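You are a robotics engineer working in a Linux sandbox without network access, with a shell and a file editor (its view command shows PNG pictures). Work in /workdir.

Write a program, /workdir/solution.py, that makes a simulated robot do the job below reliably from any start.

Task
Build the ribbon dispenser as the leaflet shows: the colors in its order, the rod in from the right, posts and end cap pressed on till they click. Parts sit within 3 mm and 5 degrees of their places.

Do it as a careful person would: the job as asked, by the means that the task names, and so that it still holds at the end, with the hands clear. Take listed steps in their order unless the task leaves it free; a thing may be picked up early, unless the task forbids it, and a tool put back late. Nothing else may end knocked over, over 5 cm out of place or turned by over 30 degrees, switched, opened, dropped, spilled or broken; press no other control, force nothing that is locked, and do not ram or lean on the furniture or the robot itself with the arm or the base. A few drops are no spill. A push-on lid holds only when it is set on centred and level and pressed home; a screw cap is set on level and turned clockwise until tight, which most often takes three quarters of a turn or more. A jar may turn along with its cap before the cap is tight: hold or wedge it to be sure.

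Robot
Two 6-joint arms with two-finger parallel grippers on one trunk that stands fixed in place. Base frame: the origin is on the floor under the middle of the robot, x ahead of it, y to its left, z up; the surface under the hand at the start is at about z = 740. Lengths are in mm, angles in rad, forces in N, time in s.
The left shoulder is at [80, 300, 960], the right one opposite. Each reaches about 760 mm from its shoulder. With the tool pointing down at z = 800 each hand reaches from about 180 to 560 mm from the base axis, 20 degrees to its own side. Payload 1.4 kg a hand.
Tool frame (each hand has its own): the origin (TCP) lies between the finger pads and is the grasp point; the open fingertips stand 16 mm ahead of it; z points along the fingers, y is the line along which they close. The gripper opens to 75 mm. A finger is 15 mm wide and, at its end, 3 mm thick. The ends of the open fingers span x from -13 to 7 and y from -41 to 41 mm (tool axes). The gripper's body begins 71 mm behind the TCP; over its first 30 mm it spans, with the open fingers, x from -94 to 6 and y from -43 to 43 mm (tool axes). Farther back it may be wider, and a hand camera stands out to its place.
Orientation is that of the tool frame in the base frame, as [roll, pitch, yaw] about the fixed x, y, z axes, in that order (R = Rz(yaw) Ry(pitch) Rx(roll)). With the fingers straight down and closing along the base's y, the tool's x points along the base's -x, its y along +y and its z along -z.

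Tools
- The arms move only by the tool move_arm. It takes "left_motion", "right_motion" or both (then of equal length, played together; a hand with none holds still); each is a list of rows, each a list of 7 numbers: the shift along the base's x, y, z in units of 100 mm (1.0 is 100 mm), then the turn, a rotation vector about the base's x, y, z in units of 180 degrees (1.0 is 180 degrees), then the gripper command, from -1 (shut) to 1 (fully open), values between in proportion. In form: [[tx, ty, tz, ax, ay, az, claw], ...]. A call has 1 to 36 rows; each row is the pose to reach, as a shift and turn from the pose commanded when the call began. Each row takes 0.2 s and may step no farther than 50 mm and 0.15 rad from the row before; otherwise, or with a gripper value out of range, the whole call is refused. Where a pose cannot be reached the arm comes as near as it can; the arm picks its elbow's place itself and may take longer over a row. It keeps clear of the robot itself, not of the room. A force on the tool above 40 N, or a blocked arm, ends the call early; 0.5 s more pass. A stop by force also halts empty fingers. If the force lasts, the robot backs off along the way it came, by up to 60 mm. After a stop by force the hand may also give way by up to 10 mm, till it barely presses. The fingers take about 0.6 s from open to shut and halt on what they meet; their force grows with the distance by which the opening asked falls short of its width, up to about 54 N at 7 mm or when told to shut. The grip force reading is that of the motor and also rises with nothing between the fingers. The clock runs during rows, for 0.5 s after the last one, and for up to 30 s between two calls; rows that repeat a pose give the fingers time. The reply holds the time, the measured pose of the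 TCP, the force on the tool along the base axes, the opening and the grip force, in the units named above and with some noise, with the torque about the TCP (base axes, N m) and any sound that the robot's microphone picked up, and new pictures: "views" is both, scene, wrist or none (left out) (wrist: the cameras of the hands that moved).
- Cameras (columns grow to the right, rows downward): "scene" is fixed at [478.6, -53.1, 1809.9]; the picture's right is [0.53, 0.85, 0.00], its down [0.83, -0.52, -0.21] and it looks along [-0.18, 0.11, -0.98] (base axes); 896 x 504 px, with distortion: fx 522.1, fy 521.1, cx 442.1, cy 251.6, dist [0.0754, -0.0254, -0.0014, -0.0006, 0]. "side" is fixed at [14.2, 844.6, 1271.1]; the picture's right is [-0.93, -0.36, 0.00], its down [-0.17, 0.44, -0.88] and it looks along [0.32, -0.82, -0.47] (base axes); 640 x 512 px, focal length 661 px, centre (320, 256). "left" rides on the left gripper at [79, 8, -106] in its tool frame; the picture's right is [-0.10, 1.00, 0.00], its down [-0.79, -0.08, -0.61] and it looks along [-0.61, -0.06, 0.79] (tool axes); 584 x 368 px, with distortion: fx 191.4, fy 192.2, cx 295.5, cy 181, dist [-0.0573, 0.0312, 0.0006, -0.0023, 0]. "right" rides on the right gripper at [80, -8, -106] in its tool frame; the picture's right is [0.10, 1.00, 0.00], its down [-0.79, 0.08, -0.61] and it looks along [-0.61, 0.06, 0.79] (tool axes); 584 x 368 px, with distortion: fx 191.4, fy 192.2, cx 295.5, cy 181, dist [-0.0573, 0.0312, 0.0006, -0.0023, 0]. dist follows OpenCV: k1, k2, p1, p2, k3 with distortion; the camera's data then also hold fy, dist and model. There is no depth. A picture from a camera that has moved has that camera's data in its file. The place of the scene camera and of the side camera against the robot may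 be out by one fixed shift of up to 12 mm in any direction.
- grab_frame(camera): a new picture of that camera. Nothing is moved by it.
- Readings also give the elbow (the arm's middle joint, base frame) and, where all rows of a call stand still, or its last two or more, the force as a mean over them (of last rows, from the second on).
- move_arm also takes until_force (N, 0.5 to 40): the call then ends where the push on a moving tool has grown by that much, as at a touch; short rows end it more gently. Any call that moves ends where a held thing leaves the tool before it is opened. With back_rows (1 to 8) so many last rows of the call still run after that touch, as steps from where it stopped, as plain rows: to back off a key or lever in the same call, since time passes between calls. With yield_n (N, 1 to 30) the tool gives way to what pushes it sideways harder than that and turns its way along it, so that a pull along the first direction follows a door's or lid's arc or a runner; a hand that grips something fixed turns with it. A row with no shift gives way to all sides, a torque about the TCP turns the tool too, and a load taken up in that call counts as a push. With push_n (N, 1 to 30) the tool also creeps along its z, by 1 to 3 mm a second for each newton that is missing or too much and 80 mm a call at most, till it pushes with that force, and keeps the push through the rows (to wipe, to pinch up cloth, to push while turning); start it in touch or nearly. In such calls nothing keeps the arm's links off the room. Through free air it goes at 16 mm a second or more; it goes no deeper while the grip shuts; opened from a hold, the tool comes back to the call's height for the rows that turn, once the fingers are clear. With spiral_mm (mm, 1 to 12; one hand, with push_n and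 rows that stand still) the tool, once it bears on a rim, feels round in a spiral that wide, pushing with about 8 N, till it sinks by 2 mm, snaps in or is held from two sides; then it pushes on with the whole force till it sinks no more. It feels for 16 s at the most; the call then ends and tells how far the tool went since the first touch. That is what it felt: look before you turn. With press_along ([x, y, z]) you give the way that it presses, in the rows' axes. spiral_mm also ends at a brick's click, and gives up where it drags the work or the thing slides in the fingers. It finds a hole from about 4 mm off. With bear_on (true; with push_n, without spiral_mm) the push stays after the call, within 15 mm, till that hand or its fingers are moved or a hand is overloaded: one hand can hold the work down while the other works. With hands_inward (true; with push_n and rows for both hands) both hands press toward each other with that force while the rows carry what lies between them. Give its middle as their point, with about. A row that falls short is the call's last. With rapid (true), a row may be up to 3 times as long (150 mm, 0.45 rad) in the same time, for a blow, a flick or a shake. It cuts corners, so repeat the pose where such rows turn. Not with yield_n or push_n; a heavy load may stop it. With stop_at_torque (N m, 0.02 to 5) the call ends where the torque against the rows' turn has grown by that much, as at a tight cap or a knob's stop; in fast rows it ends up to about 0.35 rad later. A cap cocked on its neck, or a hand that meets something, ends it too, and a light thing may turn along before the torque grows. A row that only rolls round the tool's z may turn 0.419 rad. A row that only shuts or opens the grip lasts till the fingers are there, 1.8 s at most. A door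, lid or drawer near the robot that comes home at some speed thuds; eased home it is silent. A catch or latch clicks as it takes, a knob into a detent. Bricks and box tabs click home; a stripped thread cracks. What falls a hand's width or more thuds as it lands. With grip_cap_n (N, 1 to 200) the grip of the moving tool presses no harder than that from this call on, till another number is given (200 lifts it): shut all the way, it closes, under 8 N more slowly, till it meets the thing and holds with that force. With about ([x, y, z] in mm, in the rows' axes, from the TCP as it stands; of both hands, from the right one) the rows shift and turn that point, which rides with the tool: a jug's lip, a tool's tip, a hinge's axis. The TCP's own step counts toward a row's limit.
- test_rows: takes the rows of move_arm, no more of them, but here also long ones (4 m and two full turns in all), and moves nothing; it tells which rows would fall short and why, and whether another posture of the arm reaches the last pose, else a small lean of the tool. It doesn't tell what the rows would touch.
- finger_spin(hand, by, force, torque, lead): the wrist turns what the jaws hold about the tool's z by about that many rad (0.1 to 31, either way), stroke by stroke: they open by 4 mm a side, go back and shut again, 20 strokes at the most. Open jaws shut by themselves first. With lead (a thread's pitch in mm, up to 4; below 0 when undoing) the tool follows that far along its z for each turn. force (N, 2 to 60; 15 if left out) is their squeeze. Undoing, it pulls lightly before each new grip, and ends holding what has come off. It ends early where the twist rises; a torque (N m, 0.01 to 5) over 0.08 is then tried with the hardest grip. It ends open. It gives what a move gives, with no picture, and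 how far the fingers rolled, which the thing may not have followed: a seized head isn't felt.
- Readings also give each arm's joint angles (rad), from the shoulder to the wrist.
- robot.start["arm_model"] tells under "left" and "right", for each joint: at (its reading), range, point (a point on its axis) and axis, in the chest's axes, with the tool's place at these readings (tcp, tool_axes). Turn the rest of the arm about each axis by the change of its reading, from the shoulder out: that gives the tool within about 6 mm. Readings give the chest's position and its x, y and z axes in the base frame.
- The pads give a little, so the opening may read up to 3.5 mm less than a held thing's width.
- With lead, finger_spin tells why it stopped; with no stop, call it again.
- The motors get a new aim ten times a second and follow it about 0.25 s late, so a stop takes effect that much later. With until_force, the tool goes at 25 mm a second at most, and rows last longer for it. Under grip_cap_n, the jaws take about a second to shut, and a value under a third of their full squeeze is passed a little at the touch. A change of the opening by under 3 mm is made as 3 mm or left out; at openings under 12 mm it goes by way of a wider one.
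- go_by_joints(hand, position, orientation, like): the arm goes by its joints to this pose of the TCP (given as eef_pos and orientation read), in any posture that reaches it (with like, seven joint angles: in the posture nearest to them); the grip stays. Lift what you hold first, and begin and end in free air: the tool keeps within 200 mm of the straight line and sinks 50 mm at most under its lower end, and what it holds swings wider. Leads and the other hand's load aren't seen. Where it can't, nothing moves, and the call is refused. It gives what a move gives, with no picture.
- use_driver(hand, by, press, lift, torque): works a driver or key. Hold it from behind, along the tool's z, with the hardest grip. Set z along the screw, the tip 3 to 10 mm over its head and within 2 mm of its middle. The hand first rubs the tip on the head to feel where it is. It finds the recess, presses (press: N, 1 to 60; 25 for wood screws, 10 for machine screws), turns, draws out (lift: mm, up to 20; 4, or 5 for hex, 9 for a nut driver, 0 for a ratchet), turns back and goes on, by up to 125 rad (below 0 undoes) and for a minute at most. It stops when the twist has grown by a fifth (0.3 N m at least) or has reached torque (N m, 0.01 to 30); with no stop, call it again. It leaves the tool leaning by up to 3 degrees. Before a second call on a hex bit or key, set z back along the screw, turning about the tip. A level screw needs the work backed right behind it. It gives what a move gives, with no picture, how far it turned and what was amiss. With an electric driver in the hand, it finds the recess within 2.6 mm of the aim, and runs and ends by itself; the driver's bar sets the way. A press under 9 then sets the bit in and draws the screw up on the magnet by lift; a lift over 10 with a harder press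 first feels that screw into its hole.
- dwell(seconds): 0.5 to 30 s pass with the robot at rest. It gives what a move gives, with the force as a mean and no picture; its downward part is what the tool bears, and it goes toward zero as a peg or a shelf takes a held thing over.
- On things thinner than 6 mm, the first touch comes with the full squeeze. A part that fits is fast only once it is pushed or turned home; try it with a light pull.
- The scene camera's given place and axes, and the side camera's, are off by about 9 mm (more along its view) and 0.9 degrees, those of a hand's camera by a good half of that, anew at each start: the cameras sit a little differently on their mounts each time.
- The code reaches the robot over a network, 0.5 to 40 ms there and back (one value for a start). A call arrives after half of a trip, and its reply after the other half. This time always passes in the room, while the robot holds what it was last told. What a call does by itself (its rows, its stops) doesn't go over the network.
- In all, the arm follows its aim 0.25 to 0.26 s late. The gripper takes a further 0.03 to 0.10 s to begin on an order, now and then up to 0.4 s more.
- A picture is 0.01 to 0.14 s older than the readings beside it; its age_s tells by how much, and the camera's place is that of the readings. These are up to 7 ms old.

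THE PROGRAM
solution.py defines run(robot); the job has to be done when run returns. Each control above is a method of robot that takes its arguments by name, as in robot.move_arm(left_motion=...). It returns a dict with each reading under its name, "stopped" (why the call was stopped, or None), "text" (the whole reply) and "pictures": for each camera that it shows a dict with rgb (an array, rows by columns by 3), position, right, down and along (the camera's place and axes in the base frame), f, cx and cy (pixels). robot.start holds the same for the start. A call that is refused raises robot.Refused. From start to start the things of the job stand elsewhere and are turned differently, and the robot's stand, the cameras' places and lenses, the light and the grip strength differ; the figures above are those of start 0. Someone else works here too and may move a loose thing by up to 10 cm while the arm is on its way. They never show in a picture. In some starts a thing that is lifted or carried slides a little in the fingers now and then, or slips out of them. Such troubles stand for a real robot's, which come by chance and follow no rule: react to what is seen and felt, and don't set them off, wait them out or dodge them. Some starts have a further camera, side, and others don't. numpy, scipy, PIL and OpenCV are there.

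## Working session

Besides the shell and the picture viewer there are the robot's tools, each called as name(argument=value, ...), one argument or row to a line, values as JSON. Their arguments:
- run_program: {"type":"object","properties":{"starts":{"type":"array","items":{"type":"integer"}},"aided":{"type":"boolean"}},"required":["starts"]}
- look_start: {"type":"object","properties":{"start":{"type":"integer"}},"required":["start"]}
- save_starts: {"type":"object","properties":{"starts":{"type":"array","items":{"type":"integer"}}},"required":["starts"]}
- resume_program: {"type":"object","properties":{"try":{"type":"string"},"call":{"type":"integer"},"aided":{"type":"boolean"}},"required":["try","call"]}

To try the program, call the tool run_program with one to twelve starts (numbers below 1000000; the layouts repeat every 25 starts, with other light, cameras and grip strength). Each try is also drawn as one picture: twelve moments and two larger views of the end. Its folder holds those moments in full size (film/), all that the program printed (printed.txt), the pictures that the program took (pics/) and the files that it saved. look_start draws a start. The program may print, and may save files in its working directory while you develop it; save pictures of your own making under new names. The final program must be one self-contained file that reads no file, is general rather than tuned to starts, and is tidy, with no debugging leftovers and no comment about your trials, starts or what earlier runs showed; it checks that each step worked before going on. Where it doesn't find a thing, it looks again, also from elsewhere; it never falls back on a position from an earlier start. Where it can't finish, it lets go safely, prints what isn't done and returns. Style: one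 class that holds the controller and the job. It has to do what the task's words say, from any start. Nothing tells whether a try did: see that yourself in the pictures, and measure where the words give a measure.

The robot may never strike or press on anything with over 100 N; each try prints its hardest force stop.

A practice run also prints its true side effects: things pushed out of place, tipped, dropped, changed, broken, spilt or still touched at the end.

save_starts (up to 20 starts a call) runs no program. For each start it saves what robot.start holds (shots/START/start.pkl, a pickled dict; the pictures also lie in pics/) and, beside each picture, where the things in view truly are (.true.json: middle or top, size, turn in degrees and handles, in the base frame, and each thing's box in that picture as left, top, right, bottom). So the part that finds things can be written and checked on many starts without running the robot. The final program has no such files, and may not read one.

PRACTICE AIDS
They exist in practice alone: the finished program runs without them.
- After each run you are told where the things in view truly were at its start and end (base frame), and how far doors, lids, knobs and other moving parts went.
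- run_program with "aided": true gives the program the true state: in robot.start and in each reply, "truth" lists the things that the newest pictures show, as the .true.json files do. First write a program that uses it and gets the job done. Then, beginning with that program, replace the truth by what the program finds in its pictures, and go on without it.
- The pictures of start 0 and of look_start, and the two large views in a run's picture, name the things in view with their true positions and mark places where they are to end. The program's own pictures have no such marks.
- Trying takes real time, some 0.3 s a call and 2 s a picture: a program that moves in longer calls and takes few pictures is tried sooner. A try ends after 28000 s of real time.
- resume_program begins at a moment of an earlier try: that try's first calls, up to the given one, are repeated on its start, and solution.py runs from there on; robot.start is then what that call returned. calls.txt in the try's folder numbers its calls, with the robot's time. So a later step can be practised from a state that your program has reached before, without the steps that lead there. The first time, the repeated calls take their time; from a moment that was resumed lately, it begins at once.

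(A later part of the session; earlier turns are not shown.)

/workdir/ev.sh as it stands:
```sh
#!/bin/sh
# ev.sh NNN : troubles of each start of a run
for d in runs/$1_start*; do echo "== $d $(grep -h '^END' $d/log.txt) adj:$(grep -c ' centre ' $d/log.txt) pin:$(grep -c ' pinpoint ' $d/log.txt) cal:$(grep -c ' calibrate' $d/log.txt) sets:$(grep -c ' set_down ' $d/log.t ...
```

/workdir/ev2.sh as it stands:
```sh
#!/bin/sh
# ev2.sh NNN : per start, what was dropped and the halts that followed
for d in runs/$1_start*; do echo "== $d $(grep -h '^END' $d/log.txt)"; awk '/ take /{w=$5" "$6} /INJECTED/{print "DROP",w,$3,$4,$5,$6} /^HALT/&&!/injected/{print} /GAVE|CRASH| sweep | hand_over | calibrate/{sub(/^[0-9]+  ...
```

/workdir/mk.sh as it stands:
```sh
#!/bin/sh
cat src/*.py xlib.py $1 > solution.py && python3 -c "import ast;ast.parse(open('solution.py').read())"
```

```bash
cd /workdir && ./ev2.sh 047 12; grep -h "cap" runs/047_start9/log.txt | tail -8; grep -A9 " press " runs/047_start9/log.txt | cut -c1-200
```

```text
== runs/047_start12 END 11 107 pictures, cpu 91 odd [21, 27] 269 MB
      1 calibrate
      1 DROP divider [406. 70. 869.] row
      1 DROP rod [ 422. -281. 804.]
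      1 HALT the fingers did not close on the rod
== runs/047_start21 END 11 115 pictures, cpu 119 odd [40, 9] 355 MB
      1 calibrate
      1 DROP divider [415. 49. 881.] row
      1 HALT a pose was out of reach
      1 DROP divider [392. 112. 906.] row
      1 hand_over left divider
      1 DROP rod [ 412. -327. 804.]
== runs/047_start3 END 11 93 pictures, cpu 74 odd [15, 19] 269 MB
      1 calibrate
      1 DROP rod [ 413. -308. 806.]
== runs/047_start9 END 11 109 pictures, cpu 110 odd [33, 38] 347 MB
      1 calibrate
      1 DROP divider [333. 207. 831.] row
      1 DROP divider [393. 193. 893.] row
      1 hand_over right divider
      1 HALT the divider was held awkwardly
      1 hand_over left divider
      1 DROP rod [ 403. -304. 807.]
        truth rod end cap [403, 132, 794] -105.0 91
        truth rod end cap [400, 120, 793] -144.0 91
        truth rod end cap [401, 112, 794] -143.0 91
413 764s press left end cap
        truth rod end cap [402, 110, 794] -160.0 90
        truth rod end cap [400, 112, 796] 168.0 90
    misfit end cap [-0.3 -0.5 -0.1] [-0.  -0.1 -0.1] doubt [1.  0.5 0.6 0.  0.7 0.7]
    misfit end cap [-0.3 -0.5 -0.1] [-0.  -0.1 -0.1] doubt [1.  0.5 0.6 0.  0.7 0.7]
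413 764s press left end cap
       [('l', [403.1, 114.0, 804.5], [-1.4, 5.4, 0.1], [0.07, 0.03, -0.01]), ('r', [405.0, -90.7, 802.1], [-0.7, -4.1, -0.2], [0.01, -0.01, -0.14])]
       [('l', [403.3, 112.8, 804.9], [-0.6, 7.4, 0.5], [0.14, 0.02, -0.03]), ('r', [405.3, -90.0, 802.1], [-0.2, -6.6, 0.4], [-0.09, -0.01, -0.04])]
       [('l', [403.5, 112.3, 804.9], [-0.9, 12.2, 1.3], [0.12, 0.04, 0.02]), ('r', [405.8, -89.1, 802.6], [0.6, -12.0, -0.8], [-0.1, -0.01, -0.16])]
       [('l', [403.5, 111.3, 805.4], [-1.7, 14.1, 1.9], [0.28, 0.0, 0.01]), ('r', [406.2, -88.3, 803.3], [0.3, -14.1, -0.3], [-0.15, -0.04, -0.12])]
        truth rod end cap [402, 110, 794] -160.0 90
   ! 418 heard: snap
       [('l', [402.8, 109.6, 805.8], [-1.2, 15.6, 0.7], [0.3, 0.0, -0.07]), ('r', [406.4, -87.1, 803.8], [1.5, -16.6, -0.1], [-0.18, 0.0, -0.1])]
       [('l', [402.9, 112.2, 804.0], [-0.7, -0.2, 1.2], [0.09, -0.03, -0.08]), ('r', [405.0, -90.4, 801.8], [0.2, -0.2, 0.8], [0.01, 0.02, -0.08])]
        truth rod end cap [400, 112, 796] 168.0 90
```

```bash
cd /workdir && ./mk.sh
```

```text
(no output)
```

run_program(
  starts=[98,99,100,101,102,103,104,105,106,107,108,109],
)

```text
start 98: the program ran to its end; ended at 773 s after 414 calls; force stops 0; side effects: none; picture: runs/048_start98/film.png
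truly, at the start (base frame, mm): dispenser base middle [401.0, 89.0, 758.0], turned -99.0 degrees; white divider middle [235.0, 471.0, 779.0], turned -79.0 degrees; white divider middle [243.0, 426.0, 779.0], turned -79.0 degrees; white divider middle [252.0, 380.0, 779.0], turned -79.0 degrees; white divider middle [260.0, 335.0, 779.0], turned -79.0 degrees; white divider middle [269.0, 290.0, 779.0], turned -79.0 degrees; pink ribbon spool middle [372.0, 371.0, 776.0], turned 11.0 degrees; green ribbon spool middle [384.0, 308.0, 776.0], turned 11.0 degrees; yellow ribbon spool middle [348.0, 496.0, 776.0], turned 11.0 degrees; purple ribbon spool middle [360.0, 434.0, 776.0], turned 11.0 degrees; spool rod middle [434.0, -232.0, 764.0], turned -156.0 degrees; dark guide bar middle [374.0, -257.0, 760.0], turned -66.0 degrees; rod end cap middle [334.0, -356.0, 759.0], turned 24.0 degrees; brass guide post middle [241.0, -188.0, 756.0], turned -20.0 degrees; brass guide post middle [240.0, -244.0, 756.0], turned 167.0 degrees; spool board middle [306.0, 391.0, 750.0], turned -79.0 degrees
truly, at the end (base frame, mm): dispenser base middle [387.0, 43.0, 758.0], turned -88.0 degrees; white divider middle [409.0, -40.0, 785.0], turned -88.0 degrees; white divider middle [408.0, 1.0, 785.0], turned -88.0 degrees; white divider middle [406.0, 44.0, 785.0], turned -88.0 degrees; white divider middle [405.0, 86.0, 785.0], turned -88.0 degrees; white divider middle [404.0, 127.0, 785.0], turned -88.0 degrees; pink ribbon spool middle [405.0, 108.0, 794.0], turned 2.0 degrees; green ribbon spool middle [406.0, 64.0, 794.0], turned 2.0 degrees; yellow ribbon spool middle [408.0, 23.0, 794.0], turned 2.0 degrees; purple ribbon spool middle [408.0, -18.0, 794.0], turned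 2.0 degrees; spool rod middle [406.0, 44.0, 794.0], turned -178.0 degrees; dark guide bar middle [339.0, 41.0, 791.0], turned 92.0 degrees; rod end cap middle [402.0, 145.0, 794.0], turned 2.0 degrees; brass guide post middle [342.0, -42.0, 781.0], turned 81.0 degrees; brass guide post middle [336.0, 125.0, 781.0], turned 67.0 degrees; spool board middle [306.0, 390.0, 750.0], turned -79.0 degrees
The dispenser is built.

start 99: the program ran to its end; ended at 745 s after 440 calls; force stops 0; side effects: none; picture: runs/048_start99/film.png
truly, at the start (base frame, mm): dispenser base middle [482.0, 9.0, 758.0], turned -83.0 degrees; white divider middle [385.0, 420.0, 779.0], turned -84.0 degrees; white divider middle [390.0, 375.0, 779.0], turned -84.0 degrees; white divider middle [394.0, 329.0, 779.0], turned -84.0 degrees; white divider middle [399.0, 283.0, 779.0], turned -84.0 degrees; white divider middle [404.0, 237.0, 779.0], turned -84.0 degrees; pink ribbon spool middle [513.0, 309.0, 776.0], turned 6.0 degrees; green ribbon spool middle [519.0, 245.0, 776.0], turned 6.0 degrees; yellow ribbon spool middle [500.0, 436.0, 776.0], turned 6.0 degrees; purple ribbon spool middle [506.0, 372.0, 776.0], turned 6.0 degrees; spool rod middle [574.0, -282.0, 764.0], turned -180.0 degrees; dark guide bar middle [508.0, -281.0, 760.0], turned -90.0 degrees; rod end cap middle [433.0, -357.0, 759.0], turned 0.0 degrees; brass guide post middle [395.0, -197.0, 756.0], turned 140.0 degrees; brass guide post middle [415.0, -300.0, 756.0], turned 2.0 degrees; spool board middle [449.0, 334.0, 750.0], turned -84.0 degrees
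truly, at the end (base frame, mm): dispenser base middle [401.0, 8.0, 758.0], turned -90.0 degrees; white divider middle [422.0, -76.0, 785.0], turned -90.0 degrees; white divider middle [421.0, -34.0, 785.0], turned -90.0 degrees; white divider middle [421.0, 8.0, 785.0], turned -90.0 degrees; white divider middle [421.0, 50.0, 785.0], turned -90.0 degrees; white divider middle [421.0, 91.0, 785.0], turned -90.0 degrees; pink ribbon spool middle [422.0, 71.0, 794.0], turned -179.0 degrees; green ribbon spool middle [422.0, 30.0, 794.0], turned -180.0 degrees; yellow ribbon spool middle [421.0, -13.0, 794.0], turned 0.0 degrees; purple ribbon spool middle [422.0, -55.0, 794.0], turned 1.0 degrees; spool rod middle [421.0, 7.0, 794.0], turned -180.0 degrees; dark guide bar middle [353.0, 7.0, 791.0], turned 90.0 degrees; rod end cap middle [420.0, 108.0, 794.0], turned -180.0 degrees; brass guide post middle [354.0, -77.0, 781.0], turned -106.0 degrees; brass guide post middle [353.0, 91.0, 781.0], turned -170.0 degrees; rod board middle [504.0, -282.0, 752.0], turned -90.0 degrees
The dispenser is built.

start 100: the program ran to its end; ended at 689 s after 364 calls; force stops 0; side effects: none; picture: runs/048_start100/film.png
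truly, at the start (base frame, mm): dispenser base middle [324.0, 21.0, 758.0], turned -8.0 degrees; white divider middle [263.0, 416.0, 779.0], turned -79.0 degrees; white divider middle [272.0, 371.0, 779.0], turned -79.0 degrees; white divider middle [281.0, 326.0, 779.0], turned -79.0 degrees; white divider middle [290.0, 281.0, 779.0], turned -79.0 degrees; white divider middle [299.0, 236.0, 779.0], turned -79.0 degrees; pink ribbon spool middle [400.0, 318.0, 776.0], turned 11.0 degrees; green ribbon spool middle [413.0, 255.0, 776.0], turned 11.0 degrees; yellow ribbon spool middle [375.0, 443.0, 776.0], turned 11.0 degrees; purple ribbon spool middle [388.0, 380.0, 776.0], turned 11.0 degrees; spool rod middle [441.0, -265.0, 764.0], turned -174.0 degrees; dark guide bar middle [375.0, -270.0, 760.0], turned -84.0 degrees; rod end cap middle [307.0, -352.0, 759.0], turned 6.0 degrees; brass guide post middle [273.0, -201.0, 756.0], turned 145.0 degrees; brass guide post middle [306.0, -282.0, 756.0], turned -117.0 degrees; rod board middle [370.0, -271.0, 752.0], turned -84.0 degrees
truly, at the end (base frame, mm): dispenser base middle [383.0, 5.0, 758.0], turned -89.0 degrees; white divider middle [403.0, -79.0, 785.0], turned -89.0 degrees; white divider middle [403.0, -37.0, 785.0], turned -89.0 degrees; white divider middle [402.0, 5.0, 785.0], turned -89.0 degrees; white divider middle [402.0, 47.0, 785.0], turned -89.0 degrees; white divider middle [401.0, 88.0, 785.0], turned -89.0 degrees; pink ribbon spool middle [402.0, 68.0, 794.0], turned 1.0 degrees; green ribbon spool middle [403.0, 27.0, 794.0], turned 1.0 degrees; yellow ribbon spool middle [403.0, -17.0, 794.0], turned 1.0 degrees; purple ribbon spool middle [404.0, -58.0, 794.0], turned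 1.0 degrees; spool rod middle [402.0, 4.0, 794.0], turned -180.0 degrees; dark guide bar middle [335.0, 4.0, 791.0], turned 91.0 degrees; rod end cap middle [401.0, 105.0, 794.0], turned 1.0 degrees; brass guide post middle [334.0, 88.0, 781.0], turned 39.0 degrees; brass guide post middle [336.0, -80.0, 781.0], turned 47.0 degrees; rod board middle [370.0, -271.0, 752.0], turned -84.0 degrees
The dispenser is built.

start 101: the program ran to its end; ended at 715 s after 400 calls; force stops 0; side effects: none; picture: runs/048_start101/film.png
truly, at the start (base frame, mm): dispenser base middle [548.0, -12.0, 758.0], turned -163.0 degrees; white divider middle [446.0, 401.0, 779.0], turned -91.0 degrees; white divider middle [445.0, 355.0, 779.0], turned -91.0 degrees; white divider middle [444.0, 309.0, 779.0], turned -91.0 degrees; white divider middle [443.0, 263.0, 779.0], turned -91.0 degrees; white divider middle [443.0, 217.0, 779.0], turned -91.0 degrees; pink ribbon spool middle [560.0, 275.0, 776.0], turned -1.0 degrees; green ribbon spool middle [558.0, 211.0, 776.0], turned -1.0 degrees; yellow ribbon spool middle [562.0, 403.0, 776.0], turned -1.0 degrees; purple ribbon spool middle [561.0, 339.0, 776.0], turned -1.0 degrees; spool rod middle [626.0, -282.0, 764.0], turned -174.0 degrees; dark guide bar middle [561.0, -287.0, 760.0], turned -84.0 degrees; rod end cap middle [493.0, -370.0, 759.0], turned 6.0 degrees; brass guide post middle [446.0, -214.0, 756.0], turned -104.0 degrees; brass guide post middle [473.0, -289.0, 756.0], turned -121.0 degrees; rod board middle [556.0, -288.0, 752.0], turned -84.0 degrees
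truly, at the end (base frame, mm): dispenser base middle [471.0, 9.0, 758.0], turned -90.0 degrees; white divider middle [491.0, -76.0, 785.0], turned -90.0 degrees; white divider middle [491.0, -33.0, 785.0], turned -90.0 degrees; white divider middle [491.0, 9.0, 785.0], turned -90.0 degrees; white divider middle [491.0, 51.0, 785.0], turned -90.0 degrees; white divider middle [491.0, 92.0, 785.0], turned -90.0 degrees; pink ribbon spool middle [491.0, 70.0, 794.0], turned 0.0 degrees; green ribbon spool middle [492.0, 31.0, 794.0], turned -179.0 degrees; yellow ribbon spool middle [491.0, -12.0, 794.0], turned 0.0 degrees; purple ribbon spool middle [491.0, -52.0, 794.0], turned 0.0 degrees; spool rod middle [491.0, 8.0, 794.0], turned 180.0 degrees; dark guide bar middle [423.0, 9.0, 791.0], turned 90.0 degrees; rod end cap middle [491.0, 109.0, 794.0], turned 180.0 degrees; brass guide post middle [424.0, 93.0, 781.0], turned -123.0 degrees; brass guide post middle [423.0, -75.0, 781.0], turned 128.0 degrees; rod board middle [554.0, -288.0, 752.0], turned -84.0 degrees
The dispenser is built.

start 102: the program ran to its end; ended at 566 s after 316 calls; force stops 0; side effects: none; picture: runs/048_start102/film.png
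truly, at the start (base frame, mm): dispenser base middle [420.0, -26.0, 758.0], turned -28.0 degrees; white divider middle [353.0, 377.0, 779.0], turned -103.0 degrees; white divider middle [343.0, 332.0, 779.0], turned -103.0 degrees; white divider middle [332.0, 288.0, 779.0], turned -103.0 degrees; white divider middle [322.0, 243.0, 779.0], turned -103.0 degrees; white divider middle [312.0, 198.0, 779.0], turned -103.0 degrees; pink ribbon spool middle [438.0, 230.0, 776.0], turned -13.0 degrees; green ribbon spool middle [424.0, 168.0, 776.0], turned -13.0 degrees; yellow ribbon spool middle [467.0, 355.0, 776.0], turned -13.0 degrees; purple ribbon spool middle [453.0, 293.0, 776.0], turned -13.0 degrees; spool rod middle [515.0, -312.0, 764.0], turned 176.0 degrees; dark guide bar middle [450.0, -306.0, 760.0], turned -94.0 degrees; rod end cap middle [369.0, -375.0, 759.0], turned -5.0 degrees; brass guide post middle [381.0, -220.0, 763.0], turned 86.0 degrees; brass guide post middle [361.0, -285.0, 756.0], turned 5.0 degrees; spool board middle [386.0, 275.0, 750.0], turned -103.0 degrees
truly, at the end (base frame, mm): dispenser base middle [397.0, -6.0, 758.0], turned -85.0 degrees; white divider middle [425.0, -87.0, 785.0], turned -85.0 degrees; white divider middle [421.0, -46.0, 785.0], turned -85.0 degrees; white divider middle [417.0, -4.0, 785.0], turned -85.0 degrees; white divider middle [414.0, 38.0, 785.0], turned -85.0 degrees; white divider middle [410.0, 79.0, 785.0], turned -85.0 degrees; pink ribbon spool middle [412.0, 59.0, 794.0], turned 5.0 degrees; green ribbon spool middle [416.0, 16.0, 794.0], turned 5.0 degrees; yellow ribbon spool middle [419.0, -24.0, 794.0], turned 5.0 degrees; purple ribbon spool middle [423.0, -65.0, 794.0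], turned 5.0 degrees; spool rod middle [418.0, -4.0, 794.0], turned -175.0 degrees; dark guide bar middle [349.0, -10.0, 791.0], turned 95.0 degrees; rod end cap middle [408.0, 96.0, 794.0], turned 5.0 degrees; brass guide post middle [357.0, -93.0, 781.0], turned 135.0 degrees; brass guide post middle [342.0, 74.0, 781.0], turned -95.0 degrees; rod board middle [445.0, -306.0, 752.0], turned -94.0 degrees
The dispenser is built.

start 103: the program ran to its end; ended at 663 s after 370 calls; force stops 0; side effects: none; picture: runs/048_start103/film.png
truly, at the start (base frame, mm): dispenser base middle [348.0, -13.0, 758.0], turned -165.0 degrees; white divider middle [258.0, 431.0, 779.0], turned -89.0 degrees; white divider middle [259.0, 385.0, 779.0], turned -89.0 degrees; white divider middle [260.0, 339.0, 779.0], turned -89.0 degrees; white divider middle [261.0, 293.0, 779.0], turned -89.0 degrees; white divider middle [262.0, 247.0, 779.0], turned -89.0 degrees; pink ribbon spool middle [377.0, 310.0, 776.0], turned 1.0 degrees; green ribbon spool middle [378.0, 246.0, 776.0], turned 1.0 degrees; yellow ribbon spool middle [373.0, 438.0, 776.0], turned 1.0 degrees; purple ribbon spool middle [375.0, 374.0, 776.0], turned 1.0 degrees; spool rod middle [433.0, -279.0, 764.0], turned -179.0 degrees; dark guide bar middle [367.0, -279.0, 760.0], turned -89.0 degrees; rod end cap middle [293.0, -355.0, 759.0], turned 1.0 degrees; brass guide post middle [267.0, -227.0, 756.0], turned -12.0 degrees; brass guide post middle [289.0, -250.0, 756.0], turned 37.0 degrees; spool board middle [315.0, 340.0, 750.0], turned -89.0 degrees
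truly, at the end (base frame, mm): dispenser base middle [382.0, 19.0, 758.0], turned -91.0 degrees; white divider middle [400.0, -64.0, 785.0], turned -91.0 degrees; white divider middle [401.0, -24.0, 785.0], turned -91.0 degrees; white divider middle [401.0, 19.0, 785.0], turned -90.0 degrees; white divider middle [402.0, 60.0, 785.0], turned -90.0 degrees; white divider middle [402.0, 102.0, 785.0], turned -90.0 degrees; pink ribbon spool middle [403.0, 83.0, 794.0], turned -1.0 degrees; green ribbon spool middle [402.0, 39.0, 794.0], turned -1.0 degrees; yellow ribbon spool middle [402.0, -3.0, 794.0], turned -1.0 degrees; purple ribbon spool middle [402.0, -44.0, 794.0], turned -1.0 degrees; spool rod middle [401.0, 20.0, 794.0], turned 180.0 degrees; dark guide bar middle [334.0, 20.0, 791.0], turned -91.0 degrees; rod end cap middle [402.0, 121.0, 794.0], turned -1.0 degrees; brass guide post middle [333.0, -65.0, 781.0], turned -30.0 degrees; brass guide post middle [335.0, 103.0, 781.0], turned -71.0 degrees; rod board middle [362.0, -279.0, 752.0], turned -89.0 degrees
The dispenser is built.

start 104: the program ran to its end; ended at 811 s after 484 calls; force stops 0; side effects: none; picture: runs/048_start104/film.png
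truly, at the start (base frame, mm): dispenser base middle [495.0, 178.0, 758.0], turned 101.0 degrees; white divider middle [363.0, 549.0, 779.0], turned -87.0 degrees; white divider middle [365.0, 503.0, 779.0], turned -87.0 degrees; white divider middle [367.0, 457.0, 779.0], turned -87.0 degrees; white divider middle [370.0, 411.0, 779.0], turned -87.0 degrees; white divider middle [372.0, 365.0, 779.0], turned -87.0 degrees; pink ribbon spool middle [485.0, 431.0, 776.0], turned 3.0 degrees; green ribbon spool middle [488.0, 367.0, 776.0], turned 3.0 degrees; yellow ribbon spool middle [478.0, 559.0, 776.0], turned 3.0 degrees; purple ribbon spool middle [482.0, 495.0, 776.0], turned 3.0 degrees; spool rod middle [521.0, -125.0, 764.0], turned -161.0 degrees; dark guide bar middle [459.0, -145.0, 760.0], turned -71.0 degrees; rod end cap middle [412.0, -241.0, 759.0], turned 19.0 degrees; brass guide post middle [381.0, -80.0, 756.0], turned -52.0 degrees; brass guide post middle [387.0, -147.0, 756.0], turned 155.0 degrees; rod board middle [454.0, -147.0, 752.0], turned -71.0 degrees
truly, at the end (base frame, mm): dispenser base middle [373.0, 113.0, 758.0], turned -91.0 degrees; white divider middle [391.0, 28.0, 785.0], turned -91.0 degrees; white divider middle [392.0, 71.0, 785.0], turned -91.0 degrees; white divider middle [393.0, 112.0, 785.0], turned -91.0 degrees; white divider middle [394.0, 154.0, 785.0], turned -91.0 degrees; white divider middle [395.0, 196.0, 785.0], turned -91.0 degrees; pink ribbon spool middle [395.0, 174.0, 794.0], turned 179.0 degrees; green ribbon spool middle [394.0, 134.0, 794.0], turned 179.0 degrees; yellow ribbon spool middle [393.0, 91.0, 794.0], turned 179.0 degrees; purple ribbon spool middle [392.0, 51.0, 794.0],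 turned 179.0 degrees; spool rod middle [392.0, 111.0, 794.0], turned 179.0 degrees; dark guide bar middle [326.0, 114.0, 791.0], turned -91.0 degrees; rod end cap middle [394.0, 212.0, 794.0], turned -2.0 degrees; brass guide post middle [323.0, 30.0, 781.0], turned 178.0 degrees; brass guide post middle [327.0, 198.0, 781.0], turned 30.0 degrees; spool board middle [422.0, 460.0, 750.0], turned -87.0 degrees
The dispenser is built.

start 105: the program ran to its end; ended at 686 s after 399 calls; force stops 0; side effects: none; picture: runs/048_start105/film.png
truly, at the start (base frame, mm): dispenser base middle [448.0, 0.0, 758.0], turned 166.0 degrees; white divider middle [353.0, 403.0, 779.0], turned -77.0 degrees; white divider middle [363.0, 359.0, 779.0], turned -77.0 degrees; white divider middle [374.0, 314.0, 779.0], turned -77.0 degrees; white divider middle [384.0, 269.0, 779.0], turned -77.0 degrees; white divider middle [395.0, 224.0, 779.0], turned -77.0 degrees; pink ribbon spool middle [494.0, 309.0, 776.0], turned 13.0 degrees; green ribbon spool middle [509.0, 247.0, 776.0], turned 13.0 degrees; yellow ribbon spool middle [464.0, 434.0, 776.0], turned 13.0 degrees; purple ribbon spool middle [479.0, 372.0, 776.0], turned 13.0 degrees; spool rod middle [549.0, -281.0, 764.0], turned 169.0 degrees; dark guide bar middle [485.0, -268.0, 760.0], turned -101.0 degrees; rod end cap middle [396.0, -327.0, 759.0], turned -11.0 degrees; brass guide post middle [393.0, -186.0, 756.0], turned -45.0 degrees; brass guide post middle [441.0, -213.0, 756.0], turned 168.0 degrees; spool board middle [427.0, 326.0, 750.0], turned -77.0 degrees
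truly, at the end (base frame, mm): dispenser base middle [389.0, 24.0, 758.0], turned -89.0 degrees; white divider middle [411.0, -60.0, 785.0], turned -89.0 degrees; white divider middle [410.0, -18.0, 785.0], turned -89.0 degrees; white divider middle [409.0, 25.0, 785.0], turned -88.0 degrees; white divider middle [408.0, 66.0, 785.0], turned -88.0 degrees; white divider middle [407.0, 108.0, 785.0], turned -89.0 degrees; pink ribbon spool middle [407.0, 89.0, 794.0], turned 2.0 degrees; green ribbon spool middle [409.0, 47.0, 794.0], turned -179.0 degrees; yellow ribbon spool middle [410.0, 4.0, 794.0], turned -179.0 degrees; purple ribbon spool middle [410.0, -37.0, 794.0], turned 1.0 degrees; spool rod middle [408.0, 24.0, 794.0], turned -178.0 degrees; dark guide bar middle [341.0, 23.0, 791.0], turned -89.0 degrees; rod end cap middle [405.0, 125.0, 794.0], turned 1.0 degrees; brass guide post middle [339.0, 107.0, 781.0], turned -99.0 degrees; brass guide post middle [343.0, -61.0, 781.0], turned 84.0 degrees; spool board middle [427.0, 327.0, 750.0], turned -77.0 degrees
The dispenser is built.

start 106: the program ran to its end; ended at 641 s after 378 calls; force stops 0; side effects: none; picture: runs/048_start106/film.png
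truly, at the start (base frame, mm): dispenser base middle [361.0, 76.0, 758.0], turned 156.0 degrees; white divider middle [319.0, 447.0, 779.0], turned -85.0 degrees; white divider middle [323.0, 401.0, 779.0], turned -85.0 degrees; white divider middle [327.0, 355.0, 779.0], turned -85.0 degrees; white divider middle [331.0, 310.0, 779.0], turned -85.0 degrees; white divider middle [335.0, 264.0, 779.0], turned -85.0 degrees; pink ribbon spool middle [445.0, 333.0, 776.0], turned 5.0 degrees; green ribbon spool middle [450.0, 269.0, 776.0], turned 5.0 degrees; yellow ribbon spool middle [435.0, 461.0, 776.0], turned 5.0 degrees; purple ribbon spool middle [440.0, 397.0, 776.0], turned 5.0 degrees; spool rod middle [467.0, -189.0, 764.0], turned -173.0 degrees; dark guide bar middle [401.0, -196.0, 760.0], turned -83.0 degrees; rod end cap middle [335.0, -279.0, 759.0], turned 7.0 degrees; brass guide post middle [264.0, -160.0, 748.0], turned -178.0 degrees; brass guide post middle [342.0, -161.0, 756.0], turned 28.0 degrees; spool board middle [382.0, 360.0, 750.0], turned -85.0 degrees
truly, at the end (base frame, mm): dispenser base middle [392.0, 75.0, 758.0], turned -91.0 degrees; white divider middle [410.0, -8.0, 785.0], turned -91.0 degrees; white divider middle [411.0, 32.0, 785.0], turned -91.0 degrees; white divider middle [411.0, 74.0, 785.0], turned -91.0 degrees; white divider middle [412.0, 117.0, 785.0], turned -91.0 degrees; white divider middle [412.0, 159.0, 785.0], turned -91.0 degrees; pink ribbon spool middle [412.0, 136.0, 794.0], turned -2.0 degrees; green ribbon spool middle [411.0, 96.0, 794.0], turned -1.0 degrees; yellow ribbon spool middle [411.0, 54.0, 794.0], turned -1.0 degrees; purple ribbon spool middle [411.0, 13.0, 794.0], turned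 -1.0 degrees; spool rod middle [410.0, 76.0, 794.0], turned 179.0 degrees; dark guide bar middle [344.0, 76.0, 791.0], turned -91.0 degrees; rod end cap middle [411.0, 177.0, 794.0], turned -3.0 degrees; brass guide post middle [343.0, -9.0, 781.0], turned -85.0 degrees; brass guide post middle [345.0, 159.0, 781.0], turned 20.0 degrees; spool board middle [382.0, 360.0, 750.0], turned -85.0 degrees
The dispenser is built.

start 107: the program ran to its end; ended at 685 s after 387 calls; force stops 0; side effects: none; picture: runs/048_start107/film.png
truly, at the start (base frame, mm): dispenser base middle [365.0, 118.0, 758.0], turned -177.0 degrees; white divider middle [333.0, 476.0, 779.0], turned -98.0 degrees; white divider middle [327.0, 431.0, 779.0], turned -98.0 degrees; white divider middle [320.0, 385.0, 779.0], turned -98.0 degrees; white divider middle [314.0, 340.0, 779.0], turned -98.0 degrees; white divider middle [308.0, 294.0, 779.0], turned -98.0 degrees; pink ribbon spool middle [431.0, 338.0, 776.0], turned -8.0 degrees; green ribbon spool middle [423.0, 275.0, 776.0], turned -8.0 degrees; yellow ribbon spool middle [448.0, 465.0, 776.0], turned -8.0 degrees; purple ribbon spool middle [440.0, 402.0, 776.0], turned -8.0 degrees; spool rod middle [485.0, -234.0, 764.0], turned -175.0 degrees; dark guide bar middle [419.0, -239.0, 760.0], turned -85.0 degrees; rod end cap middle [350.0, -320.0, 759.0], turned 5.0 degrees; brass guide post middle [270.0, -163.0, 748.0], turned 141.0 degrees; brass guide post middle [340.0, -203.0, 756.0], turned -4.0 degrees; spool board middle [375.0, 378.0, 750.0], turned -98.0 degrees
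truly, at the end (base frame, mm): dispenser base middle [389.0, 35.0, 758.0], turned -91.0 degrees; white divider middle [407.0, -49.0, 785.0], turned -91.0 degrees; white divider middle [407.0, -8.0, 785.0], turned -91.0 degrees; white divider middle [408.0, 34.0, 785.0], turned -91.0 degrees; white divider middle [409.0, 76.0, 785.0], turned -91.0 degrees; white divider middle [409.0, 119.0, 785.0], turned -91.0 degrees; pink ribbon spool middle [409.0, 99.0, 794.0], turned 1.0 degrees; green ribbon spool middle [409.0, 55.0, 794.0], turned -1.0 degrees; yellow ribbon spool middle [407.0, 15.0, 794.0], turned -1.0 degrees; purple ribbon spool middle [408.0, -28.0, 794.0], turned -1.0 degrees; spool rod middle [407.0, 35.0, 794.0], turned 179.0 degrees; dark guide bar middle [341.0, 36.0, 791.0], turned -91.0 degrees; rod end cap middle [409.0, 136.0, 794.0], turned -1.0 degrees; brass guide post middle [342.0, 120.0, 781.0], turned -24.0 degrees; brass guide post middle [339.0, -48.0, 781.0], turned -20.0 degrees; spool board middle [375.0, 378.0, 750.0], turned -98.0 degrees
The dispenser is built.

start 108: the program ran to its end; ended at 686 s after 392 calls; force stops 0; side effects: none; picture: runs/048_start108/film.png
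truly, at the start (base frame, mm): dispenser base middle [360.0, 51.0, 758.0], turned 89.0 degrees; white divider middle [291.0, 472.0, 779.0], turned -85.0 degrees; white divider middle [296.0, 426.0, 779.0], turned -85.0 degrees; white divider middle [300.0, 380.0, 779.0], turned -85.0 degrees; white divider middle [305.0, 334.0, 779.0], turned -85.0 degrees; white divider middle [309.0, 289.0, 779.0], turned -85.0 degrees; pink ribbon spool middle [419.0, 359.0, 776.0], turned 5.0 degrees; green ribbon spool middle [425.0, 296.0, 776.0], turned 5.0 degrees; yellow ribbon spool middle [406.0, 487.0, 776.0], turned 5.0 degrees; purple ribbon spool middle [413.0, 423.0, 776.0], turned 5.0 degrees; spool rod middle [479.0, -227.0, 764.0], turned 177.0 degrees; dark guide bar middle [414.0, -222.0, 760.0], turned -93.0 degrees; rod end cap middle [334.0, -293.0, 759.0], turned -3.0 degrees; brass guide post middle [310.0, -131.0, 756.0], turned -24.0 degrees; brass guide post middle [326.0, -238.0, 756.0], turned -147.0 degrees; spool board middle [355.0, 385.0, 750.0], turned -85.0 degrees
truly, at the end (base frame, mm): dispenser base middle [398.0, 53.0, 758.0], turned -89.0 degrees; white divider middle [419.0, -30.0, 785.0], turned -89.0 degrees; white divider middle [418.0, 12.0, 785.0], turned -89.0 degrees; white divider middle [418.0, 54.0, 785.0], turned -89.0 degrees; white divider middle [417.0, 95.0, 785.0], turned -89.0 degrees; white divider middle [416.0, 137.0, 785.0], turned -89.0 degrees; pink ribbon spool middle [417.0, 116.0, 794.0], turned 1.0 degrees; green ribbon spool middle [418.0, 74.0, 794.0], turned 1.0 degrees; yellow ribbon spool middle [418.0, 32.0, 794.0], turned 1.0 degrees; purple ribbon spool middle [419.0, -8.0, 794.0], turned 1.0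 degrees; spool rod middle [417.0, 54.0, 794.0], turned -179.0 degrees; dark guide bar middle [350.0, 52.0, 791.0], turned -89.0 degrees; rod end cap middle [415.0, 155.0, 794.0], turned 1.0 degrees; brass guide post middle [352.0, -32.0, 781.0], turned -113.0 degrees; brass guide post middle [349.0, 136.0, 781.0], turned 178.0 degrees; spool board middle [355.0, 385.0, 750.0], turned -85.0 degrees
The dispenser is built.

start 109: the program ran to its end; ended at 638 s after 361 calls; force stops 0; side effects: none; picture: runs/048_start109/film.png
truly, at the start (base frame, mm): dispenser base middle [494.0, 25.0, 758.0], turned 146.0 degrees; white divider middle [326.0, 391.0, 779.0], turned -87.0 degrees; white divider middle [329.0, 346.0, 779.0], turned -87.0 degrees; white divider middle [331.0, 300.0, 779.0], turned -87.0 degrees; white divider middle [334.0, 254.0, 779.0], turned -87.0 degrees; white divider middle [336.0, 208.0, 779.0], turned -87.0 degrees; pink ribbon spool middle [449.0, 274.0, 776.0], turned 3.0 degrees; green ribbon spool middle [452.0, 210.0, 776.0], turned 3.0 degrees; yellow ribbon spool middle [441.0, 402.0, 776.0], turned 3.0 degrees; purple ribbon spool middle [445.0, 338.0, 776.0], turned 3.0 degrees; spool rod middle [518.0, -291.0, 764.0], turned -168.0 degrees; dark guide bar middle [453.0, -303.0, 760.0], turned -78.0 degrees; rod end cap middle [394.0, -391.0, 759.0], turned 12.0 degrees; brass guide post middle [341.0, -237.0, 756.0], turned 115.0 degrees; brass guide post middle [378.0, -288.0, 756.0], turned -86.0 degrees; spool board middle [386.0, 303.0, 750.0], turned -87.0 degrees
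truly, at the end (base frame, mm): dispenser base middle [396.0, 10.0, 758.0], turned -89.0 degrees; white divider middle [416.0, -74.0, 785.0], turned -89.0 degrees; white divider middle [416.0, -31.0, 785.0], turned -89.0 degrees; white divider middle [415.0, 11.0, 785.0], turned -89.0 degrees; white divider middle [414.0, 53.0, 785.0], turned -89.0 degrees; white divider middle [414.0, 94.0, 785.0], turned -89.0 degrees; pink ribbon spool middle [415.0, 74.0, 794.0], turned 1.0 degrees; green ribbon spool middle [414.0, 32.0, 794.0], turned 1.0 degrees; yellow ribbon spool middle [415.0, -10.0, 794.0], turned 1.0 degrees; purple ribbon spool middle [417.0, -52.0, 794.0], turned 1.0 degrees; spool rod middle [414.0, 10.0, 794.0], turned -179.0 degrees; dark guide bar middle [348.0, 10.0, 791.0], turned 91.0 degrees; rod end cap middle [412.0, 111.0, 794.0], turned -179.0 degrees; brass guide post middle [346.0, 94.0, 781.0], turned -159.0 degrees; brass guide post middle [349.0, -74.0, 781.0], turned -11.0 degrees; rod board middle [448.0, -304.0, 752.0], turned -78.0 degrees
The dispenser is built.
```

```bash
cd /workdir && ./ev.sh 048 2>&1 | tail -80
```

```text
== runs/048_start100 END 14 85 pictures, cpu 84 odd [18, 21] 276 MB adj:0 pin:0 cal:1 sets:5
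== runs/048_start101 END 14 89 pictures, cpu 64 odd [12, 43] 286 MB adj:2 pin:0 cal:2 sets:4
== runs/048_start102 END 14 73 pictures, cpu 56 odd [14, 11] 269 MB adj:1 pin:0 cal:1 sets:2
== runs/048_start103 END 14 87 pictures, cpu 78 odd [22, 25] 268 MB adj:0 pin:0 cal:1 sets:4
HALT the divider jams short of its seat
== runs/048_start104 END 14 113 pictures, cpu 73 odd [26, 17] 299 MB adj:2 pin:2 cal:1 sets:3
HALT the divider jams short of its seat
HALT the post is not where it was
   ! 424 stopped in row 5 (right hand): the held thing left the tool; the commanded pose is now the measured one
HALT stopped in row 5 (right hand): the held thing left the tool; the commanded pose is now the measured one
== runs/048_start105 END 14 93 pictures, cpu 62 odd [26, 20] 269 MB adj:2 pin:0 cal:1 sets:3
== runs/048_start106 END 14 86 pictures, cpu 63 odd [28, 14] 272 MB adj:2 pin:0 cal:1 sets:3
== runs/048_start107 END 14 84 pictures, cpu 66 odd [29, 18] 270 MB adj:6 pin:0 cal:1 sets:3
== runs/048_start108 END 14 88 pictures, cpu 74 odd [9, 19] 269 MB adj:0 pin:1 cal:1 sets:3
   ! 236 stopped in row 3 (right hand): the held thing left the tool; the commanded pose is now the measured one
HALT stopped in row 3 (right hand): the held thing left the tool; the commanded pose is now the measured one
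== runs/048_start109 END 14 83 pictures, cpu 67 odd [25, 28] 268 MB adj:0 pin:0 cal:1 sets:3
== runs/048_start98 END 14 92 pictures, cpu 86 odd [19, 24] 279 MB adj:4 pin:0 cal:1 sets:4
   ! 308 left hand out of reach, approached as far as the arm can: row 3 (row 3: the arm would meet the robot's body; short by 5.0
HALT a pose was out of reach
== runs/048_start99 END 14 112 pictures, cpu 68 odd [18, 20] 270 MB adj:2 pin:1 cal:1 sets:3
HALT the divider jams short of its seat
HALT the post is not where it was
```

```bash
cd /workdir && diff -r src src_046 && echo same; cat final.sh; ./final.sh; wc solution.py; awk 'length>145' solution.py | head; python3 -m pyflakes solution.py 2>&1 | head
```

```text
same
#!/bin/sh
cat head.txt src/*.py tail.txt > ${1:-solution.py} && python3 -c "import ast;ast.parse(open('${1:-solution.py}').read())"
  2530  17210 136505 solution.py
python3.13: No module named pyflakes
```

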